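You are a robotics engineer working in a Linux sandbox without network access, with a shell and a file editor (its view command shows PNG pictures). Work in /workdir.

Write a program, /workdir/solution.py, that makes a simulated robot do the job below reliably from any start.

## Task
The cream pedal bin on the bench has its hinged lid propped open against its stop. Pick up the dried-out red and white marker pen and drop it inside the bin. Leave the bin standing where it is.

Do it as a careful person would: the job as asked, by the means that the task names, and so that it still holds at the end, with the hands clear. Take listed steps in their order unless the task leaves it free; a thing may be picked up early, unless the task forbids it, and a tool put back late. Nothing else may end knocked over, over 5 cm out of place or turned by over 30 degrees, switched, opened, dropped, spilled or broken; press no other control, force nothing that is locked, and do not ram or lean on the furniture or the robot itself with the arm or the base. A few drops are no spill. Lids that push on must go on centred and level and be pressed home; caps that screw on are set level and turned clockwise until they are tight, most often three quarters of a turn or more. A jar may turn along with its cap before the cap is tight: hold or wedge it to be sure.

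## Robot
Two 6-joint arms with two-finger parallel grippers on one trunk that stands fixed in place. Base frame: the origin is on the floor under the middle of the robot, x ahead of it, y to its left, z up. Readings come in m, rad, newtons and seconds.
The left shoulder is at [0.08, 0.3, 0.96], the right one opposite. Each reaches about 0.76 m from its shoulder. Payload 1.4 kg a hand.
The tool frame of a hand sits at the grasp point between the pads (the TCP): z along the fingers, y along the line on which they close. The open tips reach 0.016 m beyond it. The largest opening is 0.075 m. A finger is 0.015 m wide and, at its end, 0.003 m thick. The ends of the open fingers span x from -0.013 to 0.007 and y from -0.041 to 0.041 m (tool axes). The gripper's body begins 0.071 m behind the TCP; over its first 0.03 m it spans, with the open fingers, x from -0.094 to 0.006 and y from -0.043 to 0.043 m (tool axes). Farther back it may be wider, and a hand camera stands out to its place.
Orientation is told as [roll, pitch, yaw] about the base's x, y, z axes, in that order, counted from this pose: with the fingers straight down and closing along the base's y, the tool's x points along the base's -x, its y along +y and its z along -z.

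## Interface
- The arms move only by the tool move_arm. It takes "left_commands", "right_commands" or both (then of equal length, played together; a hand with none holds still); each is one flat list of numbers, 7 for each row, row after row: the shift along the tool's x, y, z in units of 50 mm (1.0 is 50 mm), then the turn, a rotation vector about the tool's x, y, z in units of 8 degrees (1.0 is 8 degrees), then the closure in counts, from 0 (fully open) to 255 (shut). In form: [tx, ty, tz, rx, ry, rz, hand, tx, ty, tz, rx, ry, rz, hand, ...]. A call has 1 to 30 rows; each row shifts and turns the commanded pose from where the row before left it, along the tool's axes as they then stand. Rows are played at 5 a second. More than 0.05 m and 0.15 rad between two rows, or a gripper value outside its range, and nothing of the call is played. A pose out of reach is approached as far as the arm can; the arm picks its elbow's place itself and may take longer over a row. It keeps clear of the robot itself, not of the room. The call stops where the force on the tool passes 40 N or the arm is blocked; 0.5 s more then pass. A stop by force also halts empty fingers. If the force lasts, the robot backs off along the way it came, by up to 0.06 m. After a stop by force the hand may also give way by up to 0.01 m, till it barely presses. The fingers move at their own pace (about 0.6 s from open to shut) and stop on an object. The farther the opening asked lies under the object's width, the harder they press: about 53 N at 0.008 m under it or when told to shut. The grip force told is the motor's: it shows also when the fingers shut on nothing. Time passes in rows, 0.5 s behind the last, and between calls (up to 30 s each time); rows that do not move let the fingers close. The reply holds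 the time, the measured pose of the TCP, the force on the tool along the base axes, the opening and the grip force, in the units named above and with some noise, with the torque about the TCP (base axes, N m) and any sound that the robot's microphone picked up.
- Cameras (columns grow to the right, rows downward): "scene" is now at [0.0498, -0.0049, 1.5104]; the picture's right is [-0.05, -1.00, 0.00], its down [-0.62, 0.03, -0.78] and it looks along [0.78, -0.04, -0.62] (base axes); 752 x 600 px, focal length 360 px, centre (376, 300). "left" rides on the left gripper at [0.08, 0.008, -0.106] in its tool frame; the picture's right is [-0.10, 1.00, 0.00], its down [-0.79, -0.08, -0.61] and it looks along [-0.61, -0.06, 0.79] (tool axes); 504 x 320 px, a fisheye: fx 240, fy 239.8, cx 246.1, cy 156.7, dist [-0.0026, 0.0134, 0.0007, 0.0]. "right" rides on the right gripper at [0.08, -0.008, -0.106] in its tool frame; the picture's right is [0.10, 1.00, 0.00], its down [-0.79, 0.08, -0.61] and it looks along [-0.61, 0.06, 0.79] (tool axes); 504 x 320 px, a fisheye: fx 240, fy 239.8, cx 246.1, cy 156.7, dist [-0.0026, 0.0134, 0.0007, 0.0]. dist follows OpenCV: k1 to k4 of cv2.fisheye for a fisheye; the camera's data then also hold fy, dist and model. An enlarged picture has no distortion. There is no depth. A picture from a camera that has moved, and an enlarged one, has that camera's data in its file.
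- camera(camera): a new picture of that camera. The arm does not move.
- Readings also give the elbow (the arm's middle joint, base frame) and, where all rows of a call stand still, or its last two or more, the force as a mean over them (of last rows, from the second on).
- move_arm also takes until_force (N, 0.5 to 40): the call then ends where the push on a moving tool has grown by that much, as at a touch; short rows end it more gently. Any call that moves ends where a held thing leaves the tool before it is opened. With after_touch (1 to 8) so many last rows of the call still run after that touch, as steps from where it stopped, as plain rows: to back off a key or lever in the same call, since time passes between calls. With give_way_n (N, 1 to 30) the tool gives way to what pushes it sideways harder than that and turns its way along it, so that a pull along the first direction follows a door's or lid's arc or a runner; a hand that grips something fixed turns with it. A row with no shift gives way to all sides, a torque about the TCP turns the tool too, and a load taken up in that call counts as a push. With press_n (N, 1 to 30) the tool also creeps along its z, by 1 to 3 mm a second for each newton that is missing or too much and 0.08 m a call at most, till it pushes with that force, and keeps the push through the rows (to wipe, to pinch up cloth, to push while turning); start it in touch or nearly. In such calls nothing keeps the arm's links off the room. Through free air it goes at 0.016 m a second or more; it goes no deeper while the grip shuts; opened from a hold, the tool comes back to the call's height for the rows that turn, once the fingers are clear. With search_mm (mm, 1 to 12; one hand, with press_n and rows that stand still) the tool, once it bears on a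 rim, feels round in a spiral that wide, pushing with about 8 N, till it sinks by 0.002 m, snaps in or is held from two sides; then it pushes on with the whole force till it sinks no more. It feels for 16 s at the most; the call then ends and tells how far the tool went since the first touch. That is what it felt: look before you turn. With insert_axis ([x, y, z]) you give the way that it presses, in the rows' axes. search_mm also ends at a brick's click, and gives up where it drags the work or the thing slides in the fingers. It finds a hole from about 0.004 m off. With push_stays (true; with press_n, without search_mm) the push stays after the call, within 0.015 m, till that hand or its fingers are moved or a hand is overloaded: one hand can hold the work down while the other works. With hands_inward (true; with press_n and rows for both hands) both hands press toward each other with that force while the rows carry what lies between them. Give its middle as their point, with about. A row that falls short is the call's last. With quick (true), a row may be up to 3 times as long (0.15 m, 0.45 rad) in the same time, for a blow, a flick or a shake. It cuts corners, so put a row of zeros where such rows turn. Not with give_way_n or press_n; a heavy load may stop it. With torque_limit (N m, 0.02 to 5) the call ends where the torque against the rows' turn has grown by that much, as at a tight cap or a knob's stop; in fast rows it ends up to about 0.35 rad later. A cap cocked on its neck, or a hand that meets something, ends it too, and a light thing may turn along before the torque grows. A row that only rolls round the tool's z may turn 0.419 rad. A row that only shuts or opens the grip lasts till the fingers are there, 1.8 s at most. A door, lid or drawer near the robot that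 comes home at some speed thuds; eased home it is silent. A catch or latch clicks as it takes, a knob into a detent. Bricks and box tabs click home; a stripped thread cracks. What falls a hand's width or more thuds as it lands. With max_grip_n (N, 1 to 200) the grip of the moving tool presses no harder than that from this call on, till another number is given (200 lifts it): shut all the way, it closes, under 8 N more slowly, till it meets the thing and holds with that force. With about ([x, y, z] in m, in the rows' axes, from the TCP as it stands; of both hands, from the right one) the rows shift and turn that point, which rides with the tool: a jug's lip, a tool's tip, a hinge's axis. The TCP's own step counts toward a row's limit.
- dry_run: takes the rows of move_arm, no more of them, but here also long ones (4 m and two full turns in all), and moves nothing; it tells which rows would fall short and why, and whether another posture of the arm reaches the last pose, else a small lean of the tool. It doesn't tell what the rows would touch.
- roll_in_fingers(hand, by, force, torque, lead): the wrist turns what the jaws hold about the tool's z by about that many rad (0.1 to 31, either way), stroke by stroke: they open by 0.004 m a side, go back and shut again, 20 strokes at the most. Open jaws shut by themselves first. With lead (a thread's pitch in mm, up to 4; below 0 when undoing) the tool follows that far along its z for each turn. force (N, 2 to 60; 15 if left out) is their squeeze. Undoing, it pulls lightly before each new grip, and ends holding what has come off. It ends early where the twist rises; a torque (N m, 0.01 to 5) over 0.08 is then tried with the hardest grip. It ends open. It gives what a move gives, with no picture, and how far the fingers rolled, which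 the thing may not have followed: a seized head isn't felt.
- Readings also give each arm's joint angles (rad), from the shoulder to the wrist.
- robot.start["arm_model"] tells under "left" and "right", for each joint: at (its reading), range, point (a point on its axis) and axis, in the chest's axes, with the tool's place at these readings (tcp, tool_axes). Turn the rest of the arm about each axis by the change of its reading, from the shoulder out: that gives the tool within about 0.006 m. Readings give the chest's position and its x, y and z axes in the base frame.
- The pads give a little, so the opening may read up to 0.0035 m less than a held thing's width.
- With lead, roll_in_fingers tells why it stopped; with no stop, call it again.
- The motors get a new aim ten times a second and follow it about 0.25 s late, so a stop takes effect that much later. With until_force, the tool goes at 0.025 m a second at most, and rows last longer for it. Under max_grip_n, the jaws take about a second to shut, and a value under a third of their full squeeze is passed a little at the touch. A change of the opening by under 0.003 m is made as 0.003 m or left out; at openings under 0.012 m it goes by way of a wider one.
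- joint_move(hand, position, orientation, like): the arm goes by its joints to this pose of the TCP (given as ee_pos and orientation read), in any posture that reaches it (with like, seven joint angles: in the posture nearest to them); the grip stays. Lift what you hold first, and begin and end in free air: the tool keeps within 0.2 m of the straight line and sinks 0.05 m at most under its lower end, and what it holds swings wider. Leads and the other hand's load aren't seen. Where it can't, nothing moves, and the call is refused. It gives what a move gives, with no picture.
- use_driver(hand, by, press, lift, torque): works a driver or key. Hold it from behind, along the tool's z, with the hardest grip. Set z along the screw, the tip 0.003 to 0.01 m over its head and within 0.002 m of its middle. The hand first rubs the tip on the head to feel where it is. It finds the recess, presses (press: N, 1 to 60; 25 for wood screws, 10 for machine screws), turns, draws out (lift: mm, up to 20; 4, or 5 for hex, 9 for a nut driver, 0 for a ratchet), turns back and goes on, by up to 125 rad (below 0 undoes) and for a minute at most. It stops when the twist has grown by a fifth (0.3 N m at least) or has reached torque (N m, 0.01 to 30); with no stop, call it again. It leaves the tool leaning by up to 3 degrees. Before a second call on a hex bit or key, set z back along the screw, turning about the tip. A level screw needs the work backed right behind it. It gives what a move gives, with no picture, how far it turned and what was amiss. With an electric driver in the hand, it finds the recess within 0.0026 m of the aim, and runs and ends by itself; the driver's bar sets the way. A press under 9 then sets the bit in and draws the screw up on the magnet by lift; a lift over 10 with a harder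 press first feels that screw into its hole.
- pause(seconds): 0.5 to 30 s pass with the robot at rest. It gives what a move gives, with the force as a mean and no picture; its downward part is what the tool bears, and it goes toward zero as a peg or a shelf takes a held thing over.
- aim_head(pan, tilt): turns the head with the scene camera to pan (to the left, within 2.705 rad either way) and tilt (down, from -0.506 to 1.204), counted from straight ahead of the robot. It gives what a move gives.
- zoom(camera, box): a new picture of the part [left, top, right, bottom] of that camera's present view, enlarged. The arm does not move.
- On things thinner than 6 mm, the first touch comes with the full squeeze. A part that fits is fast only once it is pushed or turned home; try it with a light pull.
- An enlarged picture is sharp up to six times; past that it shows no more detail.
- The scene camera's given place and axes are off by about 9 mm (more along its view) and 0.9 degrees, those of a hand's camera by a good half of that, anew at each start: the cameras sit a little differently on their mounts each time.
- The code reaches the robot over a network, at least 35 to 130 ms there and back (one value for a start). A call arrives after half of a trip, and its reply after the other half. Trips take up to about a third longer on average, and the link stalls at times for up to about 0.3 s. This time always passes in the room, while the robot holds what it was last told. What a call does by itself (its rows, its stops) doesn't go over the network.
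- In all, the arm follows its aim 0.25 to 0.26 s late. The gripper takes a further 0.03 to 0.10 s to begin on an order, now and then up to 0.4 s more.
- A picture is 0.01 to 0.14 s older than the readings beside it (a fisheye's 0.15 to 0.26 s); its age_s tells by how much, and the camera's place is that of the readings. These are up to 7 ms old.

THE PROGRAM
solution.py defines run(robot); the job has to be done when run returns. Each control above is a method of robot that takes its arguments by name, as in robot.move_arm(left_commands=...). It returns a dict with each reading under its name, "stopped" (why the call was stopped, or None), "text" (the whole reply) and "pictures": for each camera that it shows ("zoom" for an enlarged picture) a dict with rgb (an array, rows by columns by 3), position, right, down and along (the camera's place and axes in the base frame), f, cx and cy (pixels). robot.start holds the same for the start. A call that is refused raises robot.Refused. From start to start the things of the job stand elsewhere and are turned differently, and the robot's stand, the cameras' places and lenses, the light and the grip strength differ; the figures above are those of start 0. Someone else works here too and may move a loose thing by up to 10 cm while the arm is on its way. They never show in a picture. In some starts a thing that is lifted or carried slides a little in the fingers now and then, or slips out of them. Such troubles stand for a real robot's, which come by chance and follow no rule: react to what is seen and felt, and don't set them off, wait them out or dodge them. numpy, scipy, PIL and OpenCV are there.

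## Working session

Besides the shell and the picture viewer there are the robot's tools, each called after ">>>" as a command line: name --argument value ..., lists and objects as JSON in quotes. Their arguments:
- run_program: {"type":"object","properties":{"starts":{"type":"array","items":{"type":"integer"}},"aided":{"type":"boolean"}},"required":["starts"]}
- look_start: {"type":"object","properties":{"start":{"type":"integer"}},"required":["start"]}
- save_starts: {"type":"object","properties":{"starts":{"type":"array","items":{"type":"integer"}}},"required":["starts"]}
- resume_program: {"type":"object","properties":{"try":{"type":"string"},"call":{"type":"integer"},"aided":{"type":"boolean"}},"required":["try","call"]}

Start 0 reads:
time: 0.0
left_ee_pos: [0.3967, 0.2973, 0.8855]
left_orientation: [-0.005, 0.0, -0.009]
left_contact_force: [-0.1, -1.3, 0.3]
left_wrist_torque: [-0.02, 0.0, -0.05]
left_grip_width: 0.0749
left_grasp_force: 0.0
left_joint angles: [0.005, 0.464, 0.0, 1.628, 1.049, 1.566, -0.003]
left_elbow: [0.1981, 0.2992, 1.1961]
right_ee_pos: [0.3987, -0.2986, 0.8843]
right_orientation: [0.002, -0.007, 0.009]
right_contact_force: [0.1, 0.1, 0.3]
right_wrist_torque: [0.0, -0.04, 0.04]
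right_grip_width: 0.0749
right_grasp_force: 0.1
right_joint angles: [0.003, 0.468, 0.0, 1.628, 1.04, 1.569, -0.003]
right_elbow: [0.1989, -0.2991, 1.1959]
chest position: [0.0002, 0.0002, 0.9599]
chest axes: [[1.0, 0.0, 0.0], [0.0, 1.0, 0.0], [0.0, 0.0, 1.0]]
head pan, tilt: [-0.051, 0.674]
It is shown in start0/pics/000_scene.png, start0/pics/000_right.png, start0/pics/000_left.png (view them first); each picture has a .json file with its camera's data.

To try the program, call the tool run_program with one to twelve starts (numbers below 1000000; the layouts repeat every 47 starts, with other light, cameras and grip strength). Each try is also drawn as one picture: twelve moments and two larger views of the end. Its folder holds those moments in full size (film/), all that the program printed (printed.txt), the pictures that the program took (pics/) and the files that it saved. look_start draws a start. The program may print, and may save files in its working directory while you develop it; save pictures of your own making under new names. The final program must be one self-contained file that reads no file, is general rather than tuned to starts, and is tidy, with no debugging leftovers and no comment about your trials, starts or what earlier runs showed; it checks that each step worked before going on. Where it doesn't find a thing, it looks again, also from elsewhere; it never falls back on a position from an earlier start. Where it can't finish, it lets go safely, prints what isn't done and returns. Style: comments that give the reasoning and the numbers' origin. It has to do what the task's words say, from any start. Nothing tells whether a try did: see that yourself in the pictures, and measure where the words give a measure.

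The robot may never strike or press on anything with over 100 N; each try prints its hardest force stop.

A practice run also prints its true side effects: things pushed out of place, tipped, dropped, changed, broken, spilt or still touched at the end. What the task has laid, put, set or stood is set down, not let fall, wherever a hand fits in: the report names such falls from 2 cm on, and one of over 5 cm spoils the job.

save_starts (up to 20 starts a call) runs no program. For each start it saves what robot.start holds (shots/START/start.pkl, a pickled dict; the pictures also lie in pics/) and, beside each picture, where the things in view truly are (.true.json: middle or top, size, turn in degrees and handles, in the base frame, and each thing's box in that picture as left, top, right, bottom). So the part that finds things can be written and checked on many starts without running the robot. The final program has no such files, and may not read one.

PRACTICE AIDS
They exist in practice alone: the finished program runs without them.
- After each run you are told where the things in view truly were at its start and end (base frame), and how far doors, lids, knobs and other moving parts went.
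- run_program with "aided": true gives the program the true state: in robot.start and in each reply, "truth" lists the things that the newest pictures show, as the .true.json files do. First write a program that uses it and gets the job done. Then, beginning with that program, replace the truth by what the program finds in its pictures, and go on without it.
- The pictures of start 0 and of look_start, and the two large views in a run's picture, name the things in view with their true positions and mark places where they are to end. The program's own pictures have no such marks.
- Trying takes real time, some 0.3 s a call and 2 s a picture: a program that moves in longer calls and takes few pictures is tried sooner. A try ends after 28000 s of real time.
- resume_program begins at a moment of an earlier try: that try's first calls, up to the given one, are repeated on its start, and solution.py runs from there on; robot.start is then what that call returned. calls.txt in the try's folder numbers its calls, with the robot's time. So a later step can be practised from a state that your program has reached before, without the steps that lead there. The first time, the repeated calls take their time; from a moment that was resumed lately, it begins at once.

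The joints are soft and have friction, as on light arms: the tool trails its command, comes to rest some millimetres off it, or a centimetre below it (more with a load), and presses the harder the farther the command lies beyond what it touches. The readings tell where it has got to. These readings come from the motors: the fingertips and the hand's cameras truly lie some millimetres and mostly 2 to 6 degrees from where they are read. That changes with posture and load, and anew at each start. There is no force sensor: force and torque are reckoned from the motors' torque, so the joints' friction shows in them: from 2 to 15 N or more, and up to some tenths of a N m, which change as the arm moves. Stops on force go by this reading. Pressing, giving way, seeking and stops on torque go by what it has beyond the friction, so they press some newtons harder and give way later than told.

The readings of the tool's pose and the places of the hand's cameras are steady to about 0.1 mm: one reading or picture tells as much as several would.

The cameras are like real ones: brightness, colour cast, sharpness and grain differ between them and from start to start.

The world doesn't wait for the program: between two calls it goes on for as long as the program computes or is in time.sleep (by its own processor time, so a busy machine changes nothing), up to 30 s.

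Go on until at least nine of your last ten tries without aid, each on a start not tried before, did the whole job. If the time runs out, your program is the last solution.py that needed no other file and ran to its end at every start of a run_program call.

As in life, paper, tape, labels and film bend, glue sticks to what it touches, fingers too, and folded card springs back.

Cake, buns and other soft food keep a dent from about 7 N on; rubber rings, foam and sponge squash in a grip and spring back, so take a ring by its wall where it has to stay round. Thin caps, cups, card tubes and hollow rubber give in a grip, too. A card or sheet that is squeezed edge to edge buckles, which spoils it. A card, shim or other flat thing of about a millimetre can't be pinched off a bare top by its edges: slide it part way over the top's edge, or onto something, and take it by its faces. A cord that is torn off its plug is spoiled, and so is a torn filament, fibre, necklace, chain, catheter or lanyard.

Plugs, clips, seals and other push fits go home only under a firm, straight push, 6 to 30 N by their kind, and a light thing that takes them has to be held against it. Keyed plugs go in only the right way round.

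```bash
cd /workdir; ls -laR . | head -50; cat start0/pics/*.json; nproc; python3 -c "import cv2, scipy, numpy; print(cv2.__version__, scipy.__version__, numpy.__version__)"
```

```text
.:
total 16
drwxr-xr-x  4 agent agent 4096 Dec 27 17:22 .
drwxr-xr-x 22 root  root  4096 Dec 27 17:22 ..
drwxr-xr-x  2 agent agent 4096 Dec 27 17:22 pics
drwxr-xr-x  3 agent agent 4096 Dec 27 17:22 start0

./pics:
total 8
drwxr-xr-x 2 agent agent 4096 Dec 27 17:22 .
drwxr-xr-x 4 agent agent 4096 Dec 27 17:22 ..

./start0:
total 12
drwxr-xr-x 3 agent agent 4096 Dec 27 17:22 .
drwxr-xr-x 4 agent agent 4096 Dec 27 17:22 ..
drwxr-xr-x 2 agent agent 4096 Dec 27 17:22 pics

./start0/pics:
total 1168
drwxr-xr-x 2 agent agent   4096 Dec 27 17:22 .
drwxr-xr-x 3 agent agent   4096 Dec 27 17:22 ..
-rw-r--r-- 1 agent agent    272 Jan  1  1970 000_left.json
-rw-r--r-- 1 agent agent 233590 Jan  1  1970 000_left.png
-rw-r--r-- 1 agent agent    273 Jan  1  1970 000_right.json
-rw-r--r-- 1 agent agent 253429 Jan  1  1970 000_right.png
-rw-r--r-- 1 agent agent    199 Jan  1  1970 000_scene.json
-rw-r--r-- 1 agent agent 680414 Jan  1  1970 000_scene.png
{"position": [0.3171, 0.3055, 0.9916], "right": [0.1068, 0.9943, -0.0055], "down": [0.7861, -0.081, 0.6128], "along": [0.6088, -0.0697, -0.7902], "f": 240.0, "cx": 246.1, "cy": 156.7, "fy": 239.8, "dist": [-0.0026, 0.0134, 0.0007, 0.0], "model": "fisheye", "age_s": 0.189}{"position": [0.3182, -0.3062, 0.9883], "right": [-0.1055, 0.9944, -0.0005], "down": [0.7819, 0.0834, 0.6178], "along": [0.6143, 0.0647, -0.7864], "f": 240.0, "cx": 246.1, "cy": 156.7, "fy": 239.8, "dist": [-0.0026, 0.0134, 0.0007, 0.0], "model": "fisheye", "age_s": 0.171}{"position": [0.0498, -0.0049, 1.5104], "right": [-0.051, -0.9987, 0.0], "down": [-0.6231, 0.0318, -0.7815], "along": [0.7805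, -0.0399, -0.6239], "f": 359.8, "cx": 376.0, "cy": 300.0, "age_s": 0.036}2
4.12.0 1.16.1 2.3.5
```

View /workdir/start0/pics/000_scene.png

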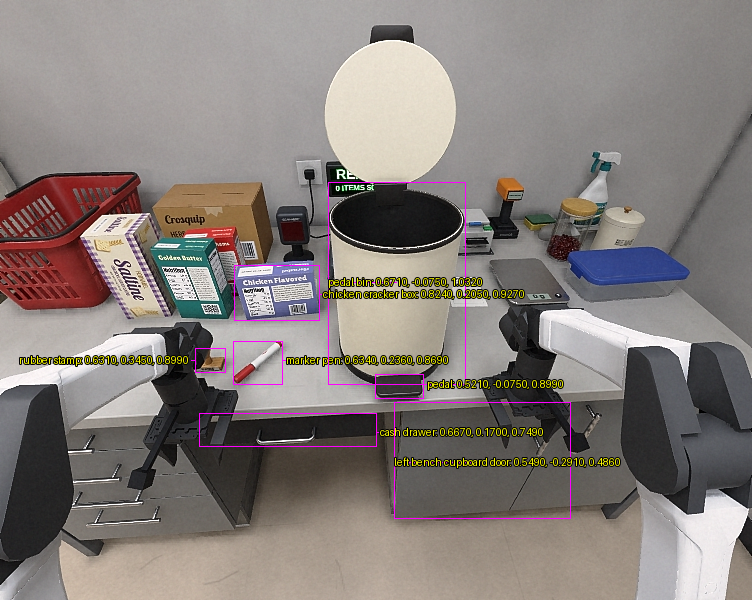

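View /workdir/start0/pics/000_right.png

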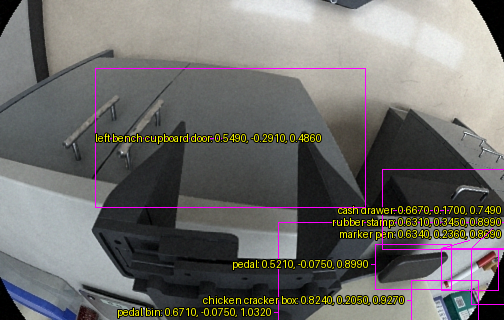

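View /workdir/start0/pics/000_left.png

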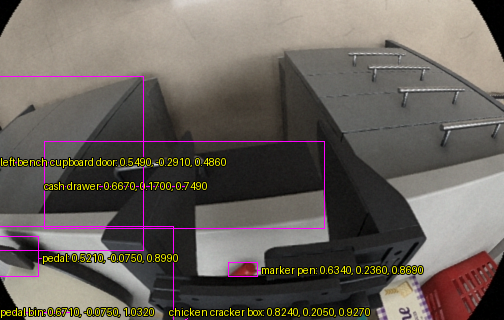

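>>> save_starts --starts '[0,1,2,3,4,5,6,7,8,9,10,11,12,13,14,15,16,17,18,19]'

```text
shots/0: start.pkl, pics/000_scene.true.json, pics/000_right.true.json, pics/000_left.true.json
shots/1: start.pkl, pics/000_scene.true.json, pics/000_right.true.json, pics/000_left.true.json
shots/2: start.pkl, pics/000_scene.true.json, pics/000_right.true.json, pics/000_left.true.json
shots/3: start.pkl, pics/000_scene.true.json, pics/000_right.true.json, pics/000_left.true.json
shots/4: start.pkl, pics/000_scene.true.json, pics/000_right.true.json, pics/000_left.true.json
shots/5: start.pkl, pics/000_scene.true.json, pics/000_right.true.json, pics/000_left.true.json
shots/6: start.pkl, pics/000_scene.true.json, pics/000_right.true.json, pics/000_left.true.json
shots/7: start.pkl, pics/000_scene.true.json, pics/000_right.true.json, pics/000_left.true.json
shots/8: start.pkl, pics/000_scene.true.json, pics/000_right.true.json, pics/000_left.true.json
shots/9: start.pkl, pics/000_scene.true.json, pics/000_right.true.json, pics/000_left.true.json
shots/10: start.pkl, pics/000_scene.true.json, pics/000_right.true.json, pics/000_left.true.json
shots/11: start.pkl, pics/000_scene.true.json, pics/000_right.true.json, pics/000_left.true.json
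shots/12: start.pkl, pics/000_scene.true.json, pics/000_right.true.json, pics/000_left.true.json
shots/13: start.pkl, pics/000_scene.true.json, pics/000_right.true.json, pics/000_left.true.json
shots/14: start.pkl, pics/000_scene.true.json, pics/000_right.true.json, pics/000_left.true.json
shots/15: start.pkl, pics/000_scene.true.json, pics/000_right.true.json, pics/000_left.true.json
shots/16: start.pkl, pics/000_scene.true.json, pics/000_right.true.json, pics/000_left.true.json
shots/17: start.pkl, pics/000_scene.true.json, pics/000_right.true.json, pics/000_left.true.json
shots/18: start.pkl, pics/000_scene.true.json, pics/000_right.true.json, pics/000_left.true.json
shots/19: start.pkl, pics/000_scene.true.json, pics/000_right.true.json, pics/000_left.true.json
```

```bash
cd /workdir; cat shots/0/pics/000_scene.true.json; echo; python3 -c "
import pickle
s=pickle.load(open('shots/0/start.pkl','rb'))
for k,v in s.items():
    if k=='pictures':
        for c,p in v.items():
            print(c,{a:(b.shape if a=='rgb' else b) for a,b in p.items()})
    else: print(k,repr(v))
"; ls shots/0 shots/0/pics
```

```text
{"time_s": 0.0, "things": [{"name": "marker pen", "centre": [0.634, 0.236, 0.869], "size": [0.135, 0.02, 0.018], "yaw": 144.0, "tilt": 0, "foot_top_z": [0.86, 0.878], "box": [233, 341, 282, 384]}, {"name": "pedal bin", "centre": [0.671, -0.075, 1.032], "size": [0.25, 0.25, 0.345], "yaw": -90.0, "tilt": 0, "foot_top_z": [0.86, 1.205], "box": [328, 182, 465, 384]}, {"name": "rubber stamp", "centre": [0.631, 0.345, 0.899], "size": [0.062, 0.032, 0.078], "yaw": -90.0, "tilt": 0, "foot_top_z": [0.86, 0.938], "handles": [[0.631, 0.345, 0.921]], "box": [195, 348, 225, 372]}, {"name": "pedal", "centre": [0.521, -0.075, 0.899], "handles": [[0.518, -0.075, 0.904]], "moves":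 "turns", "axis": [0.0, -1.0, 0.0], "pivot": [0.766, -0.075, 0.896], "now": -0.0, "shut_open": [0.0, 6.0], "box": [375, 374, 423, 398]}, {"name": "cash drawer", "centre": [0.667, 0.17, 0.749], "handles": [[0.488, 0.17, 0.77]], "moves": "slides", "axis": [-1.0, 0.0, 0.0], "now": 0.0, "shut_open": [0.0, 0.27], "box": [199, 413, 376, 446]}, {"name": "left bench cupboard door", "centre": [0.549, -0.291, 0.486], "handles": [[0.502, -0.443, 0.697]], "moves": "turns", "axis": [0.0, 0.0, -1.0], "pivot": [0.54, -0.091, 0.484], "now": 0.0, "shut_open": [0.0, 108.0], "box": [394, 402, 570, 518]}, {"name": "chicken cracker box", "centre": [0.824, 0.205, 0.927], "size": [0.19, 0.058, 0.134], "yaw": 95.0, "tilt": 0, "foot_top_z": [0.86, 0.994], "box": [234, 265, 319, 320]}]}
stopped None
text 'time: 0.0\nleft_ee_pos: [0.3967, 0.2973, 0.8855]\nleft_orientation: [-0.005, 0.0, -0.009]\nleft_contact_force: [-0.1, -1.3, 0.3]\nleft_wrist_torque: [-0.02, 0.0, -0.05]\nleft_grip_width: 0.0749\nleft_grasp_force: 0.0\nleft_joint angles: [0.005, 0.464, 0.0, 1.628, 1.049, 1.566, -0.003]\nleft_elbow: [0.1981, 0.2992, 1.1961]\nright_ee_pos: [0.3987, -0.2986, 0.8843]\nright_orientation: [0.002, -0.007, 0.009]\nright_contact_force: [0.1, 0.1, 0.3]\nright_wrist_torque: [0.0, -0.04, 0.04]\nright_grip_width: 0.0749\nright_grasp_force: 0.1\nright_joint angles: [0.003, 0.468, 0.0, 1.628, 1.04, 1.569, -0.003]\nright_elbow: [0.1989, -0.2991, 1.1959]\nchest position: [0.0002, 0.0002, 0.9599]\nchest axes: [[1.0, 0.0, 0.0], [0.0, 1.0, 0.0], [0.0, 0.0, 1.0]]\nhead pan, tilt: [-0.051, 0.674]'
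time 0.0
left_ee_pos [0.3967, 0.2973, 0.8855]
left_orientation [-0.005, 0.0, -0.009]
left_contact_force [-0.1, -1.3, 0.3]
left_wrist_torque [-0.02, 0.0, -0.05]
left_grip_width 0.0749
left_grasp_force 0.0
left_joint angles [0.005, 0.464, 0.0, 1.628, 1.049, 1.566, -0.003]
left_elbow [0.1981, 0.2992, 1.1961]
right_ee_pos [0.3987, -0.2986, 0.8843]
right_orientation [0.002, -0.007, 0.009]
right_contact_force [0.1, 0.1, 0.3]
right_wrist_torque [0.0, -0.04, 0.04]
right_grip_width 0.0749
right_grasp_force 0.1
right_joint angles [0.003, 0.468, 0.0, 1.628, 1.04, 1.569, -0.003]
right_elbow [0.1989, -0.2991, 1.1959]
chest position [0.0002, 0.0002, 0.9599]
chest axes [[1.0, 0.0, 0.0], [0.0, 1.0, 0.0], [0.0, 0.0, 1.0]]
head pan, tilt [-0.051, 0.674]
scene {'position': array([ 0.0498, -0.0049,  1.5104]), 'right': array([-0.051 , -0.9987,  0.    ]), 'down': array([-0.6231,  0.0318, -0.7815]), 'along': array([ 0.7805, -0.0399, -0.6239]), 'f': 359.8, 'cx': 376.0, 'cy': 300.0, 'age_s': 0.036, 'rgb': (600, 752, 3)}
right {'position': array([ 0.3182, -0.3062,  0.9883]), 'right': array([-1.055e-01,  9.944e-01, -5.000e-04]), 'down': array([0.7819, 0.0834, 0.6178]), 'along': array([ 0.6143,  0.0647, -0.7864]), 'f': 240.0, 'cx': 246.1, 'cy': 156.7, 'fy': 239.8, 'dist': array([-0.0026,  0.0134,  0.0007,  0.    ]), 'model': 'fisheye', 'age_s': 0.171, 'rgb': (320, 504, 3)}
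left {'position': array([0.3171, 0.3055, 0.9916]), 'right': array([ 0.1068,  0.9943, -0.0055]), 'down': array([ 0.7861, -0.081 ,  0.6128]), 'along': array([ 0.6088, -0.0697, -0.7902]), 'f': 240.0, 'cx': 246.1, 'cy': 156.7, 'fy': 239.8, 'dist': array([-0.0026,  0.0134,  0.0007,  0.    ]), 'model': 'fisheye', 'age_s': 0.189, 'rgb': (320, 504, 3)}
arm_model {'left': {'at': [0.00576, 0.46496, 0.0, 1.62839, 1.04807, 1.56626, -0.00367], 'range': [[-2.58309, 3.01942], [-1.53589, 2.05949], [0.0, 0.0], [0.03491, 3.05433], [-1.53589, 1.53589], [0.03491, 3.10669], [-2.05949, 2.05949]], 'point': [[0.06, 0.3, -0.0409], [0.08, 0.2999, 0.0], [0.08, 0.2999, 0.0], [0.1984, 0.2992, 0.236], [0.4406, 0.2978, 0.1657], [0.4801, 0.2976, 0.0917], [0.4406, 0.2977, 0.0564]], 'axis': [[0.0, 0.0, -1.0], [0.0057, 1.0, 0.0], [0.0, 0.0, 0.0], [0.0057, 1.0, 0.0], [0.0057, 1.0, 0.0], [1.0, -0.0057, 0.0002], [-0.0002, 0.0046, 1.0]], 'slides': [False, False, False, False, False, False, False], 'tcp': [0.3967, 0.2975, -0.0746], 'tool_axes': [[-1.0, 0.0094, -0.0002], [0.0094, 0.9999, -0.0046], [0.0002, -0.0046, -1.0]]}, 'right': {'at': [0.00436, 0.46705, 0.0, 1.62804, 1.03952, 1.56975, -0.00401], 'range': [[-2.58309, 3.01942], [-1.53589, 2.05949], [0.0, 0.0], [0.03491, 3.05433], [-1.53589, 1.53589], [0.03491, 3.10669], [-2.05949, 2.05949]], 'point': [[0.06, -0.3, -0.0409], [0.08, -0.2999, 0.0], [0.08, -0.2999, 0.0], [0.1989, -0.2994, 0.2357], [0.441, -0.2983, 0.165], [0.481, -0.2982, 0.0913], [0.4418, -0.2983, 0.0557]], 'axis': [[0.0, 0.0, 1.0], [-0.0043, 1.0, 0.0], [0.0, 0.0, 0.0], [-0.0043, 1.0, 0.0], [-0.0043, 1.0, 0.0], [-1.0, -0.0043, -0.007], [0.007, 0.001, -1.0]], 'slides': [False, False, False, False, False, False, False], 'tcp': [0.3987, -0.2986, -0.0756], 'tool_axes': [[-0.9999, -0.0083, -0.007],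 [-0.0083, 1.0, 0.0009], [0.007, 0.001, -1.0]]}}
shots/0:
pics
start.pkl

shots/0/pics:
000_left.json
000_left.png
000_left.true.json
000_right.json
000_right.png
000_right.true.json
000_scene.json
000_scene.png
000_scene.true.json
```

>>> save_starts --starts '[20,21,22,23,24,25,26,27,28,29,30,31,32,33,34,35]'

```text
shots/20: start.pkl, pics/000_scene.true.json, pics/000_right.true.json, pics/000_left.true.json
shots/21: start.pkl, pics/000_scene.true.json, pics/000_right.true.json, pics/000_left.true.json
shots/22: start.pkl, pics/000_scene.true.json, pics/000_right.true.json, pics/000_left.true.json
shots/23: start.pkl, pics/000_scene.true.json, pics/000_right.true.json, pics/000_left.true.json
shots/24: start.pkl, pics/000_scene.true.json, pics/000_right.true.json, pics/000_left.true.json
shots/25: start.pkl, pics/000_scene.true.json, pics/000_right.true.json, pics/000_left.true.json
shots/26: start.pkl, pics/000_scene.true.json, pics/000_right.true.json, pics/000_left.true.json
shots/27: start.pkl, pics/000_scene.true.json, pics/000_right.true.json, pics/000_left.true.json
shots/28: start.pkl, pics/000_scene.true.json, pics/000_right.true.json, pics/000_left.true.json
shots/29: start.pkl, pics/000_scene.true.json, pics/000_right.true.json, pics/000_left.true.json
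shots/30: start.pkl, pics/000_scene.true.json, pics/000_right.true.json, pics/000_left.true.json
shots/31: start.pkl, pics/000_scene.true.json, pics/000_right.true.json, pics/000_left.true.json
shots/32: start.pkl, pics/000_scene.true.json, pics/000_right.true.json, pics/000_left.true.json
shots/33: start.pkl, pics/000_scene.true.json, pics/000_right.true.json, pics/000_left.true.json
shots/34: start.pkl, pics/000_scene.true.json, pics/000_right.true.json, pics/000_left.true.json
shots/35: start.pkl, pics/000_scene.true.json, pics/000_right.true.json, pics/000_left.true.json
```

```bash
cd /workdir; mkdir -p dev; cat > dev/sheet.py <<'E'
import pickle, json, numpy as np, cv2
for base in range(0,36,6):
    ims=[]
    for i in range(base,base+6):
        s=pickle.load(open(f'shots/{i}/start.pkl','rb'))
        im=s['pictures']['scene']['rgb'][:,:,::-1].copy()[:500]
        cv2.putText(im,str(i),(10,30),0,1,(0,0,255),2)
        ims.append(im)
    cv2.imwrite(f'dev/sheet{base}.png',np.vstack([np.hstack(ims[0:2]),np.hstack(ims[2:4]),np.hstack(ims[4:6])]))
for i in range(36):
    s=pickle.load(open(f'shots/{i}/start.pkl','rb'))
    t=json.load(open(f'shots/{i}/pics/000_scene.true.json'))['things']
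    d={x['name']:x for x in t}
    m=d.get('marker pen'); b=d.get('pedal bin')
    print(i, 'M',m and (m['centre'],m['yaw'],m['size']),'B',b and (b['centre'],b['yaw'],b['size']), 'chest',s['chest position'],s['head pan, tilt'], s['left_ee_pos'])
    print('     ',[(k,v['centre'][:2]) for k,v in d.items() if k not in('marker pen','pedal bin') and 'size' in v])
E
python3 dev/sheet.py
```

```text
0 M ([0.634, 0.236, 0.869], 144.0, [0.135, 0.02, 0.018]) B ([0.671, -0.075, 1.032], -90.0, [0.25, 0.25, 0.345]) chest [0.0002, 0.0002, 0.9599] [-0.051, 0.674] [0.3967, 0.2973, 0.8855]
      [('rubber stamp', [0.631, 0.345]), ('chicken cracker box', [0.824, 0.205])]
1 M ([0.463, 0.3, 0.869], 99.0, [0.135, 0.02, 0.018]) B ([0.519, 0.023, 1.032], -85.0, [0.25, 0.25, 0.345]) chest [-0.0, -0.0001, 0.9599] [0.305, 0.815] [0.2466, 0.6029, 0.8848]
      [('rubber stamp', [0.531, 0.445]), ('stock card', [0.775, -0.21]), ('ink pad', [0.734, -0.075]), ('bench scale', [0.8, -0.4])]
2 M ([0.54, 0.151, 0.869], 100.0, [0.135, 0.02, 0.018]) B ([0.621, -0.075, 1.032], -90.0, [0.25, 0.25, 0.345]) chest [-0.0001, 0.0, 0.9599] [-0.019, 0.728] [0.3969, 0.2983, 0.8846]
      [('rubber stamp', [0.581, 0.345]), ('chicken cracker box', [0.774, 0.205]), ('butter cracker box', [0.778, 0.407]), ('stock card', [0.825, -0.31])]
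3 M ([0.579, 0.152, 0.869], 78.0, [0.135, 0.02, 0.018]) B ([0.671, -0.075, 1.032], -90.0, [0.25, 0.25, 0.345]) chest [0.0001, 0.0002, 0.9601] [-0.157, 0.78] [0.3981, 0.3022, 0.8851]
      [('rubber stamp', [0.631, 0.345]), ('chicken cracker box', [0.824, 0.205]), ('butter cracker box', [0.828, 0.407])]
4 M ([0.45, 0.083, 0.869], 66.0, [0.135, 0.02, 0.018]) B ([0.571, -0.125, 1.032], -90.0, [0.25, 0.25, 0.345]) chest [0.0, -0.0001, 0.9601] [-0.133, 0.618] [0.3984, 0.3001, 0.8854]
      [('rubber stamp', [0.531, 0.295]), ('butter cracker box', [0.728, 0.357]), ('chicken cracker box', [0.724, 0.155]), ('stock card', [0.775, -0.36]), ('graham cracker box', [0.818, 0.327]), ('saltine cracker box', [0.766, 0.509]), ('coin', [0.79, -0.11])]
5 M ([0.631, 0.147, 0.869], -45.0, [0.135, 0.02, 0.018]) B ([0.671, -0.125, 1.032], -90.0, [0.25, 0.25, 0.345]) chest [-0.0001, -0.0, 0.96] [-0.241, 0.651] [0.398, 0.2974, 0.8853]
      [('rubber stamp', [0.631, 0.295]), ('butter cracker box', [0.828, 0.357])]
6 M ([0.598, 0.23, 0.869], -143.0, [0.135, 0.02, 0.018]) B ([0.621, -0.075, 1.032], -90.0, [0.25, 0.25, 0.345]) chest [-0.0, -0.0, 0.9599] [0.026, 0.654] [0.3978, 0.2984, 0.8857]
      [('rubber stamp', [0.581, 0.345]), ('chicken cracker box', [0.774, 0.205]), ('butter cracker box', [0.778, 0.407]), ('stock card', [0.825, -0.31])]
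7 M ([0.462, 0.076, 0.869], 7.0, [0.135, 0.02, 0.018]) B ([0.521, -0.125, 1.032], -90.0, [0.25, 0.25, 0.345]) chest [-0.0, -0.0, 0.9599] [-0.353, 0.81] [0.3989, 0.2985, 0.8851]
      [('rubber stamp', [0.481, 0.295]), ('butter cracker box', [0.678, 0.357]), ('chicken cracker box', [0.674, 0.155]), ('graham cracker box', [0.768, 0.327]), ('saltine cracker box', [0.716, 0.509]), ('coin', [0.67, -0.11]), ('stock card', [0.725, -0.36])]
8 M ([0.593, 0.162, 0.869], -74.0, [0.135, 0.02, 0.018]) B ([0.62, -0.103, 1.032], -80.0, [0.25, 0.25, 0.345]) chest [0.0001, 0.0, 0.9601] [-0.129, 0.695] [0.3939, 0.2977, 0.892]
      [('rubber stamp', [0.631, 0.345]), ('chicken cracker box', [0.824, 0.205])]
9 M ([0.525, 0.12, 0.869], -107.0, [0.135, 0.02, 0.018]) B ([0.621, -0.125, 1.032], -90.0, [0.25, 0.25, 0.345]) chest [0.0001, 0.0, 0.96] [-0.009, 0.644] [0.3975, 0.2987, 0.885]
      [('rubber stamp', [0.581, 0.295]), ('butter cracker box', [0.778, 0.357]), ('chicken cracker box', [0.774, 0.155]), ('stock card', [0.825, -0.36])]
10 M ([0.459, 0.223, 0.869], -27.0, [0.135, 0.02, 0.018]) B ([0.571, -0.075, 1.032], -90.0, [0.25, 0.25, 0.345]) chest [-0.0, -0.0001, 0.9598] [0.119, 0.667] [0.3065, 0.2983, 0.8852]
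      [('rubber stamp', [0.531, 0.345]), ('stock card', [0.775, -0.31]), ('chicken cracker box', [0.724, 0.205]), ('butter cracker box', [0.728, 0.407])]
11 M ([0.616, 0.165, 0.869], -127.0, [0.135, 0.02, 0.018]) B ([0.633, -0.135, 1.032], -105.0, [0.25, 0.25, 0.345]) chest [0.0, 0.0, 0.9599] [-0.166, 0.778] [0.3991, 0.2974, 0.8851]
      [('rubber stamp', [0.631, 0.295]), ('butter cracker box', [0.828, 0.357]), ('chicken cracker box', [0.824, 0.155])]
12 M ([0.531, 0.163, 0.869], -83.0, [0.135, 0.02, 0.018]) B ([0.621, -0.125, 1.032], -90.0, [0.25, 0.25, 0.345]) chest [0.0001, 0.0002, 0.96] [-0.105, 0.737] [0.3964, 0.2976, 0.888]
      [('rubber stamp', [0.581, 0.295]), ('butter cracker box', [0.778, 0.357]), ('chicken cracker box', [0.774, 0.155]), ('stock card', [0.825, -0.36])]
13 M ([0.615, 0.127, 0.869], -164.0, [0.135, 0.02, 0.018]) B ([0.671, -0.075, 1.032], -90.0, [0.25, 0.25, 0.345]) chest [-0.0, -0.0001, 0.9599] [0.127, 0.665] [0.3981, 0.297, 0.8857]
      [('rubber stamp', [0.631, 0.345]), ('chicken cracker box', [0.824, 0.205]), ('butter cracker box', [0.828, 0.407])]
14 M ([0.573, 0.069, 0.869], -160.0, [0.135, 0.02, 0.018]) B ([0.671, -0.125, 1.032], -90.0, [0.25, 0.25, 0.345]) chest [-0.0, -0.0001, 0.9601] [-0.138, 0.749] [0.3978, 0.2976, 0.885]
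      [('rubber stamp', [0.631, 0.295]), ('butter cracker box', [0.828, 0.357])]
15 M ([0.527, 0.135, 0.869], 0.0, [0.135, 0.02, 0.018]) B ([0.571, -0.075, 1.032], -90.0, [0.25, 0.25, 0.345]) chest [-0.0001, -0.0001, 0.96] [-0.169, 0.796] [0.3935, 0.3012, 0.892]
      [('rubber stamp', [0.531, 0.345]), ('chicken cracker box', [0.724, 0.205]), ('butter cracker box', [0.728, 0.407]), ('stock card', [0.775, -0.31]), ('graham cracker box', [0.818, 0.377])]
16 M ([0.53, 0.101, 0.869], -40.0, [0.135, 0.02, 0.018]) B ([0.621, -0.125, 1.032], -90.0, [0.25, 0.25, 0.345]) chest [0.0001, -0.0001, 0.96] [-0.19, 0.654] [0.3986, 0.3021, 0.8848]
      [('rubber stamp', [0.581, 0.295]), ('butter cracker box', [0.778, 0.357]), ('chicken cracker box', [0.774, 0.155]), ('stock card', [0.825, -0.36])]
17 M ([0.541, 0.198, 0.869], -72.0, [0.135, 0.02, 0.018]) B ([0.621, -0.025, 1.032], -90.0, [0.25, 0.25, 0.345]) chest [0.0001, 0.0001, 0.9598] [-0.215, 0.794] [0.397, 0.2974, 0.8853]
      [('rubber stamp', [0.581, 0.395]), ('chicken cracker box', [0.774, 0.255]), ('butter cracker box', [0.778, 0.457]), ('stock card', [0.825, -0.26])]
18 M ([0.575, 0.15, 0.869], -176.0, [0.135, 0.02, 0.018]) B ([0.671, -0.125, 1.032], -90.0, [0.25, 0.25, 0.345]) chest [-0.0, 0.0, 0.9599] [-0.188, 0.653] [0.396, 0.3011, 0.8879]
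      [('rubber stamp', [0.631, 0.295]), ('butter cracker box', [0.828, 0.357])]
19 M ([0.49, 0.186, 0.869], -119.0, [0.135, 0.02, 0.018]) B ([0.621, -0.125, 1.032], -90.0, [0.25, 0.25, 0.345]) chest [0.0, -0.0, 0.96] [-0.204, 0.67] [0.3978, 0.2977, 0.8855]
      [('rubber stamp', [0.581, 0.295]), ('butter cracker box', [0.778, 0.357]), ('chicken cracker box', [0.774, 0.155]), ('stock card', [0.825, -0.36])]
20 M ([0.602, 0.182, 0.869], 75.0, [0.135, 0.02, 0.018]) B ([0.621, -0.125, 1.032], -90.0, [0.25, 0.25, 0.345]) chest [-0.0002, 0.0, 0.96] [-0.075, 0.784] [0.3974, 0.2975, 0.8853]
      [('rubber stamp', [0.581, 0.295]), ('butter cracker box', [0.778, 0.357]), ('chicken cracker box', [0.774, 0.155]), ('stock card', [0.825, -0.36])]
21 M ([0.533, 0.092, 0.869], 74.0, [0.135, 0.02, 0.018]) B ([0.621, -0.125, 1.032], -90.0, [0.25, 0.25, 0.345]) chest [-0.0, 0.0001, 0.96] [-0.255, 0.623] [0.3973, 0.2972, 0.8857]
      [('rubber stamp', [0.581, 0.295]), ('butter cracker box', [0.778, 0.357]), ('chicken cracker box', [0.774, 0.155]), ('stock card', [0.825, -0.36])]
22 M ([0.54, 0.008, 0.869], -25.0, [0.135, 0.02, 0.018]) B ([0.621, -0.175, 1.032], -90.0, [0.25, 0.25, 0.345]) chest [0.0001, -0.0001, 0.96] [-0.237, 0.773] [0.3977, 0.3006, 0.8849]
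      [('rubber stamp', [0.581, 0.245]), ('butter cracker box', [0.778, 0.307]), ('chicken cracker box', [0.774, 0.105]), ('stock card', [0.825, -0.41])]
23 M ([0.541, 0.208, 0.869], 137.0, [0.135, 0.02, 0.018]) B ([0.59, -0.064, 1.032], -94.0, [0.25, 0.25, 0.345]) chest [-0.0001, -0.0001, 0.96] [0.047, 0.679] [0.3965, 0.2992, 0.8846]
      [('rubber stamp', [0.581, 0.395]), ('chicken cracker box', [0.774, 0.255]), ('butter cracker box', [0.778, 0.457]), ('ink pad', [0.784, -0.125]), ('stock card', [0.825, -0.26])]
24 M ([0.598, 0.191, 0.869], -156.0, [0.135, 0.02, 0.018]) B ([0.621, -0.125, 1.032], -90.0, [0.25, 0.25, 0.345]) chest [0.0002, -0.0001, 0.96] [-0.131, 0.565] [0.3978, 0.2977, 0.8855]
      [('rubber stamp', [0.581, 0.295]), ('butter cracker box', [0.778, 0.357]), ('chicken cracker box', [0.774, 0.155]), ('stock card', [0.825, -0.36])]
25 M ([0.591, 0.235, 0.869], 117.0, [0.135, 0.02, 0.018]) B ([0.64, -0.012, 1.032], -89.0, [0.25, 0.25, 0.345]) chest [-0.0, -0.0, 0.9598] [-0.157, 0.628] [0.3959, 0.2976, 0.887]
      [('rubber stamp', [0.631, 0.345]), ('chicken cracker box', [0.824, 0.205])]
26 M ([0.565, 0.1, 0.869], 142.0, [0.135, 0.02, 0.018]) B ([0.623, -0.13, 1.032], -89.0, [0.25, 0.25, 0.345]) chest [0.0001, 0.0, 0.9601] [-0.037, 0.707] [0.396, 0.2993, 0.8863]
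      [('rubber stamp', [0.631, 0.295]), ('butter cracker box', [0.828, 0.357])]
27 M ([0.512, 0.01, 0.869], -2.0, [0.135, 0.02, 0.018]) B ([0.543, -0.166, 1.032], -98.0, [0.25, 0.25, 0.345]) chest [0.0, -0.0001, 0.96] [-0.543, 0.696] [0.3967, 0.2976, 0.8857]
      [('rubber stamp', [0.531, 0.245]), ('butter cracker box', [0.728, 0.307]), ('chicken cracker box', [0.724, 0.105]), ('saltine cracker box', [0.766, 0.459]), ('graham cracker box', [0.818, 0.277]), ('ink pad', [0.734, -0.275]), ('coin', [0.72, -0.16])]
28 M ([0.516, 0.158, 0.869], -94.0, [0.135, 0.02, 0.018]) B ([0.621, -0.125, 1.032], -90.0, [0.25, 0.25, 0.345]) chest [0.0, -0.0001, 0.9599] [-0.22, 0.681] [0.3986, 0.2975, 0.8857]
      [('rubber stamp', [0.581, 0.295]), ('butter cracker box', [0.778, 0.357]), ('chicken cracker box', [0.774, 0.155]), ('stock card', [0.825, -0.36])]
29 M ([0.591, 0.169, 0.869], 22.0, [0.135, 0.02, 0.018]) B ([0.671, -0.125, 1.032], -90.0, [0.25, 0.25, 0.345]) chest [-0.0001, -0.0, 0.9601] [-0.171, 0.695] [0.3977, 0.2973, 0.8853]
      [('rubber stamp', [0.631, 0.295]), ('butter cracker box', [0.828, 0.357])]
30 M ([0.498, 0.21, 0.869], -48.0, [0.135, 0.02, 0.018]) B ([0.621, -0.025, 1.032], -90.0, [0.25, 0.25, 0.345]) chest [0.0, -0.0001, 0.96] [0.164, 0.738] [0.3983, 0.2975, 0.885]
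      [('rubber stamp', [0.581, 0.395]), ('chicken cracker box', [0.774, 0.255]), ('butter cracker box', [0.778, 0.457]), ('stock card', [0.825, -0.26])]
31 M ([0.644, 0.1, 0.869], 70.0, [0.135, 0.02, 0.018]) B ([0.671, -0.175, 1.032], -90.0, [0.25, 0.25, 0.345]) chest [-0.0, 0.0001, 0.9599] [-0.182, 0.541] [0.3966, 0.2993, 0.8854]
      [('rubber stamp', [0.631, 0.245]), ('butter cracker box', [0.828, 0.307])]
32 M ([0.631, 0.231, 0.869], 31.0, [0.135, 0.02, 0.018]) B ([0.671, -0.075, 1.032], -90.0, [0.25, 0.25, 0.345]) chest [-0.0, 0.0001, 0.96] [0.12, 0.66] [0.3973, 0.2971, 0.8854]
      [('rubber stamp', [0.631, 0.345]), ('chicken cracker box', [0.824, 0.205])]
33 M ([0.503, 0.067, 0.869], 16.0, [0.135, 0.02, 0.018]) B ([0.521, -0.125, 1.032], -90.0, [0.25, 0.25, 0.345]) chest [0.0001, -0.0003, 0.9597] [-0.049, 0.675] [0.3976, 0.2977, 0.8849]
      [('rubber stamp', [0.481, 0.295]), ('butter cracker box', [0.678, 0.357]), ('chicken cracker box', [0.674, 0.155]), ('graham cracker box', [0.768, 0.327]), ('saltine cracker box', [0.716, 0.509]), ('coin', [0.67, -0.11]), ('stock card', [0.725, -0.36])]
34 M ([0.465, 0.101, 0.869], -155.0, [0.135, 0.02, 0.018]) B ([0.571, -0.175, 1.032], -90.0, [0.25, 0.25, 0.345]) chest [0.0001, -0.0001, 0.9602] [-0.311, 0.77] [0.3979, 0.2975, 0.886]
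      [('rubber stamp', [0.531, 0.245]), ('butter cracker box', [0.728, 0.307]), ('chicken cracker box', [0.724, 0.105]), ('saltine cracker box', [0.766, 0.459]), ('graham cracker box', [0.818, 0.277])]
35 M ([0.623, 0.164, 0.869], -75.0, [0.135, 0.02, 0.018]) B ([0.671, -0.125, 1.032], -90.0, [0.25, 0.25, 0.345]) chest [0.0001, -0.0001, 0.96] [-0.197, 0.564] [0.397, 0.2977, 0.8851]
      [('rubber stamp', [0.631, 0.295]), ('butter cracker box', [0.828, 0.357])]
```

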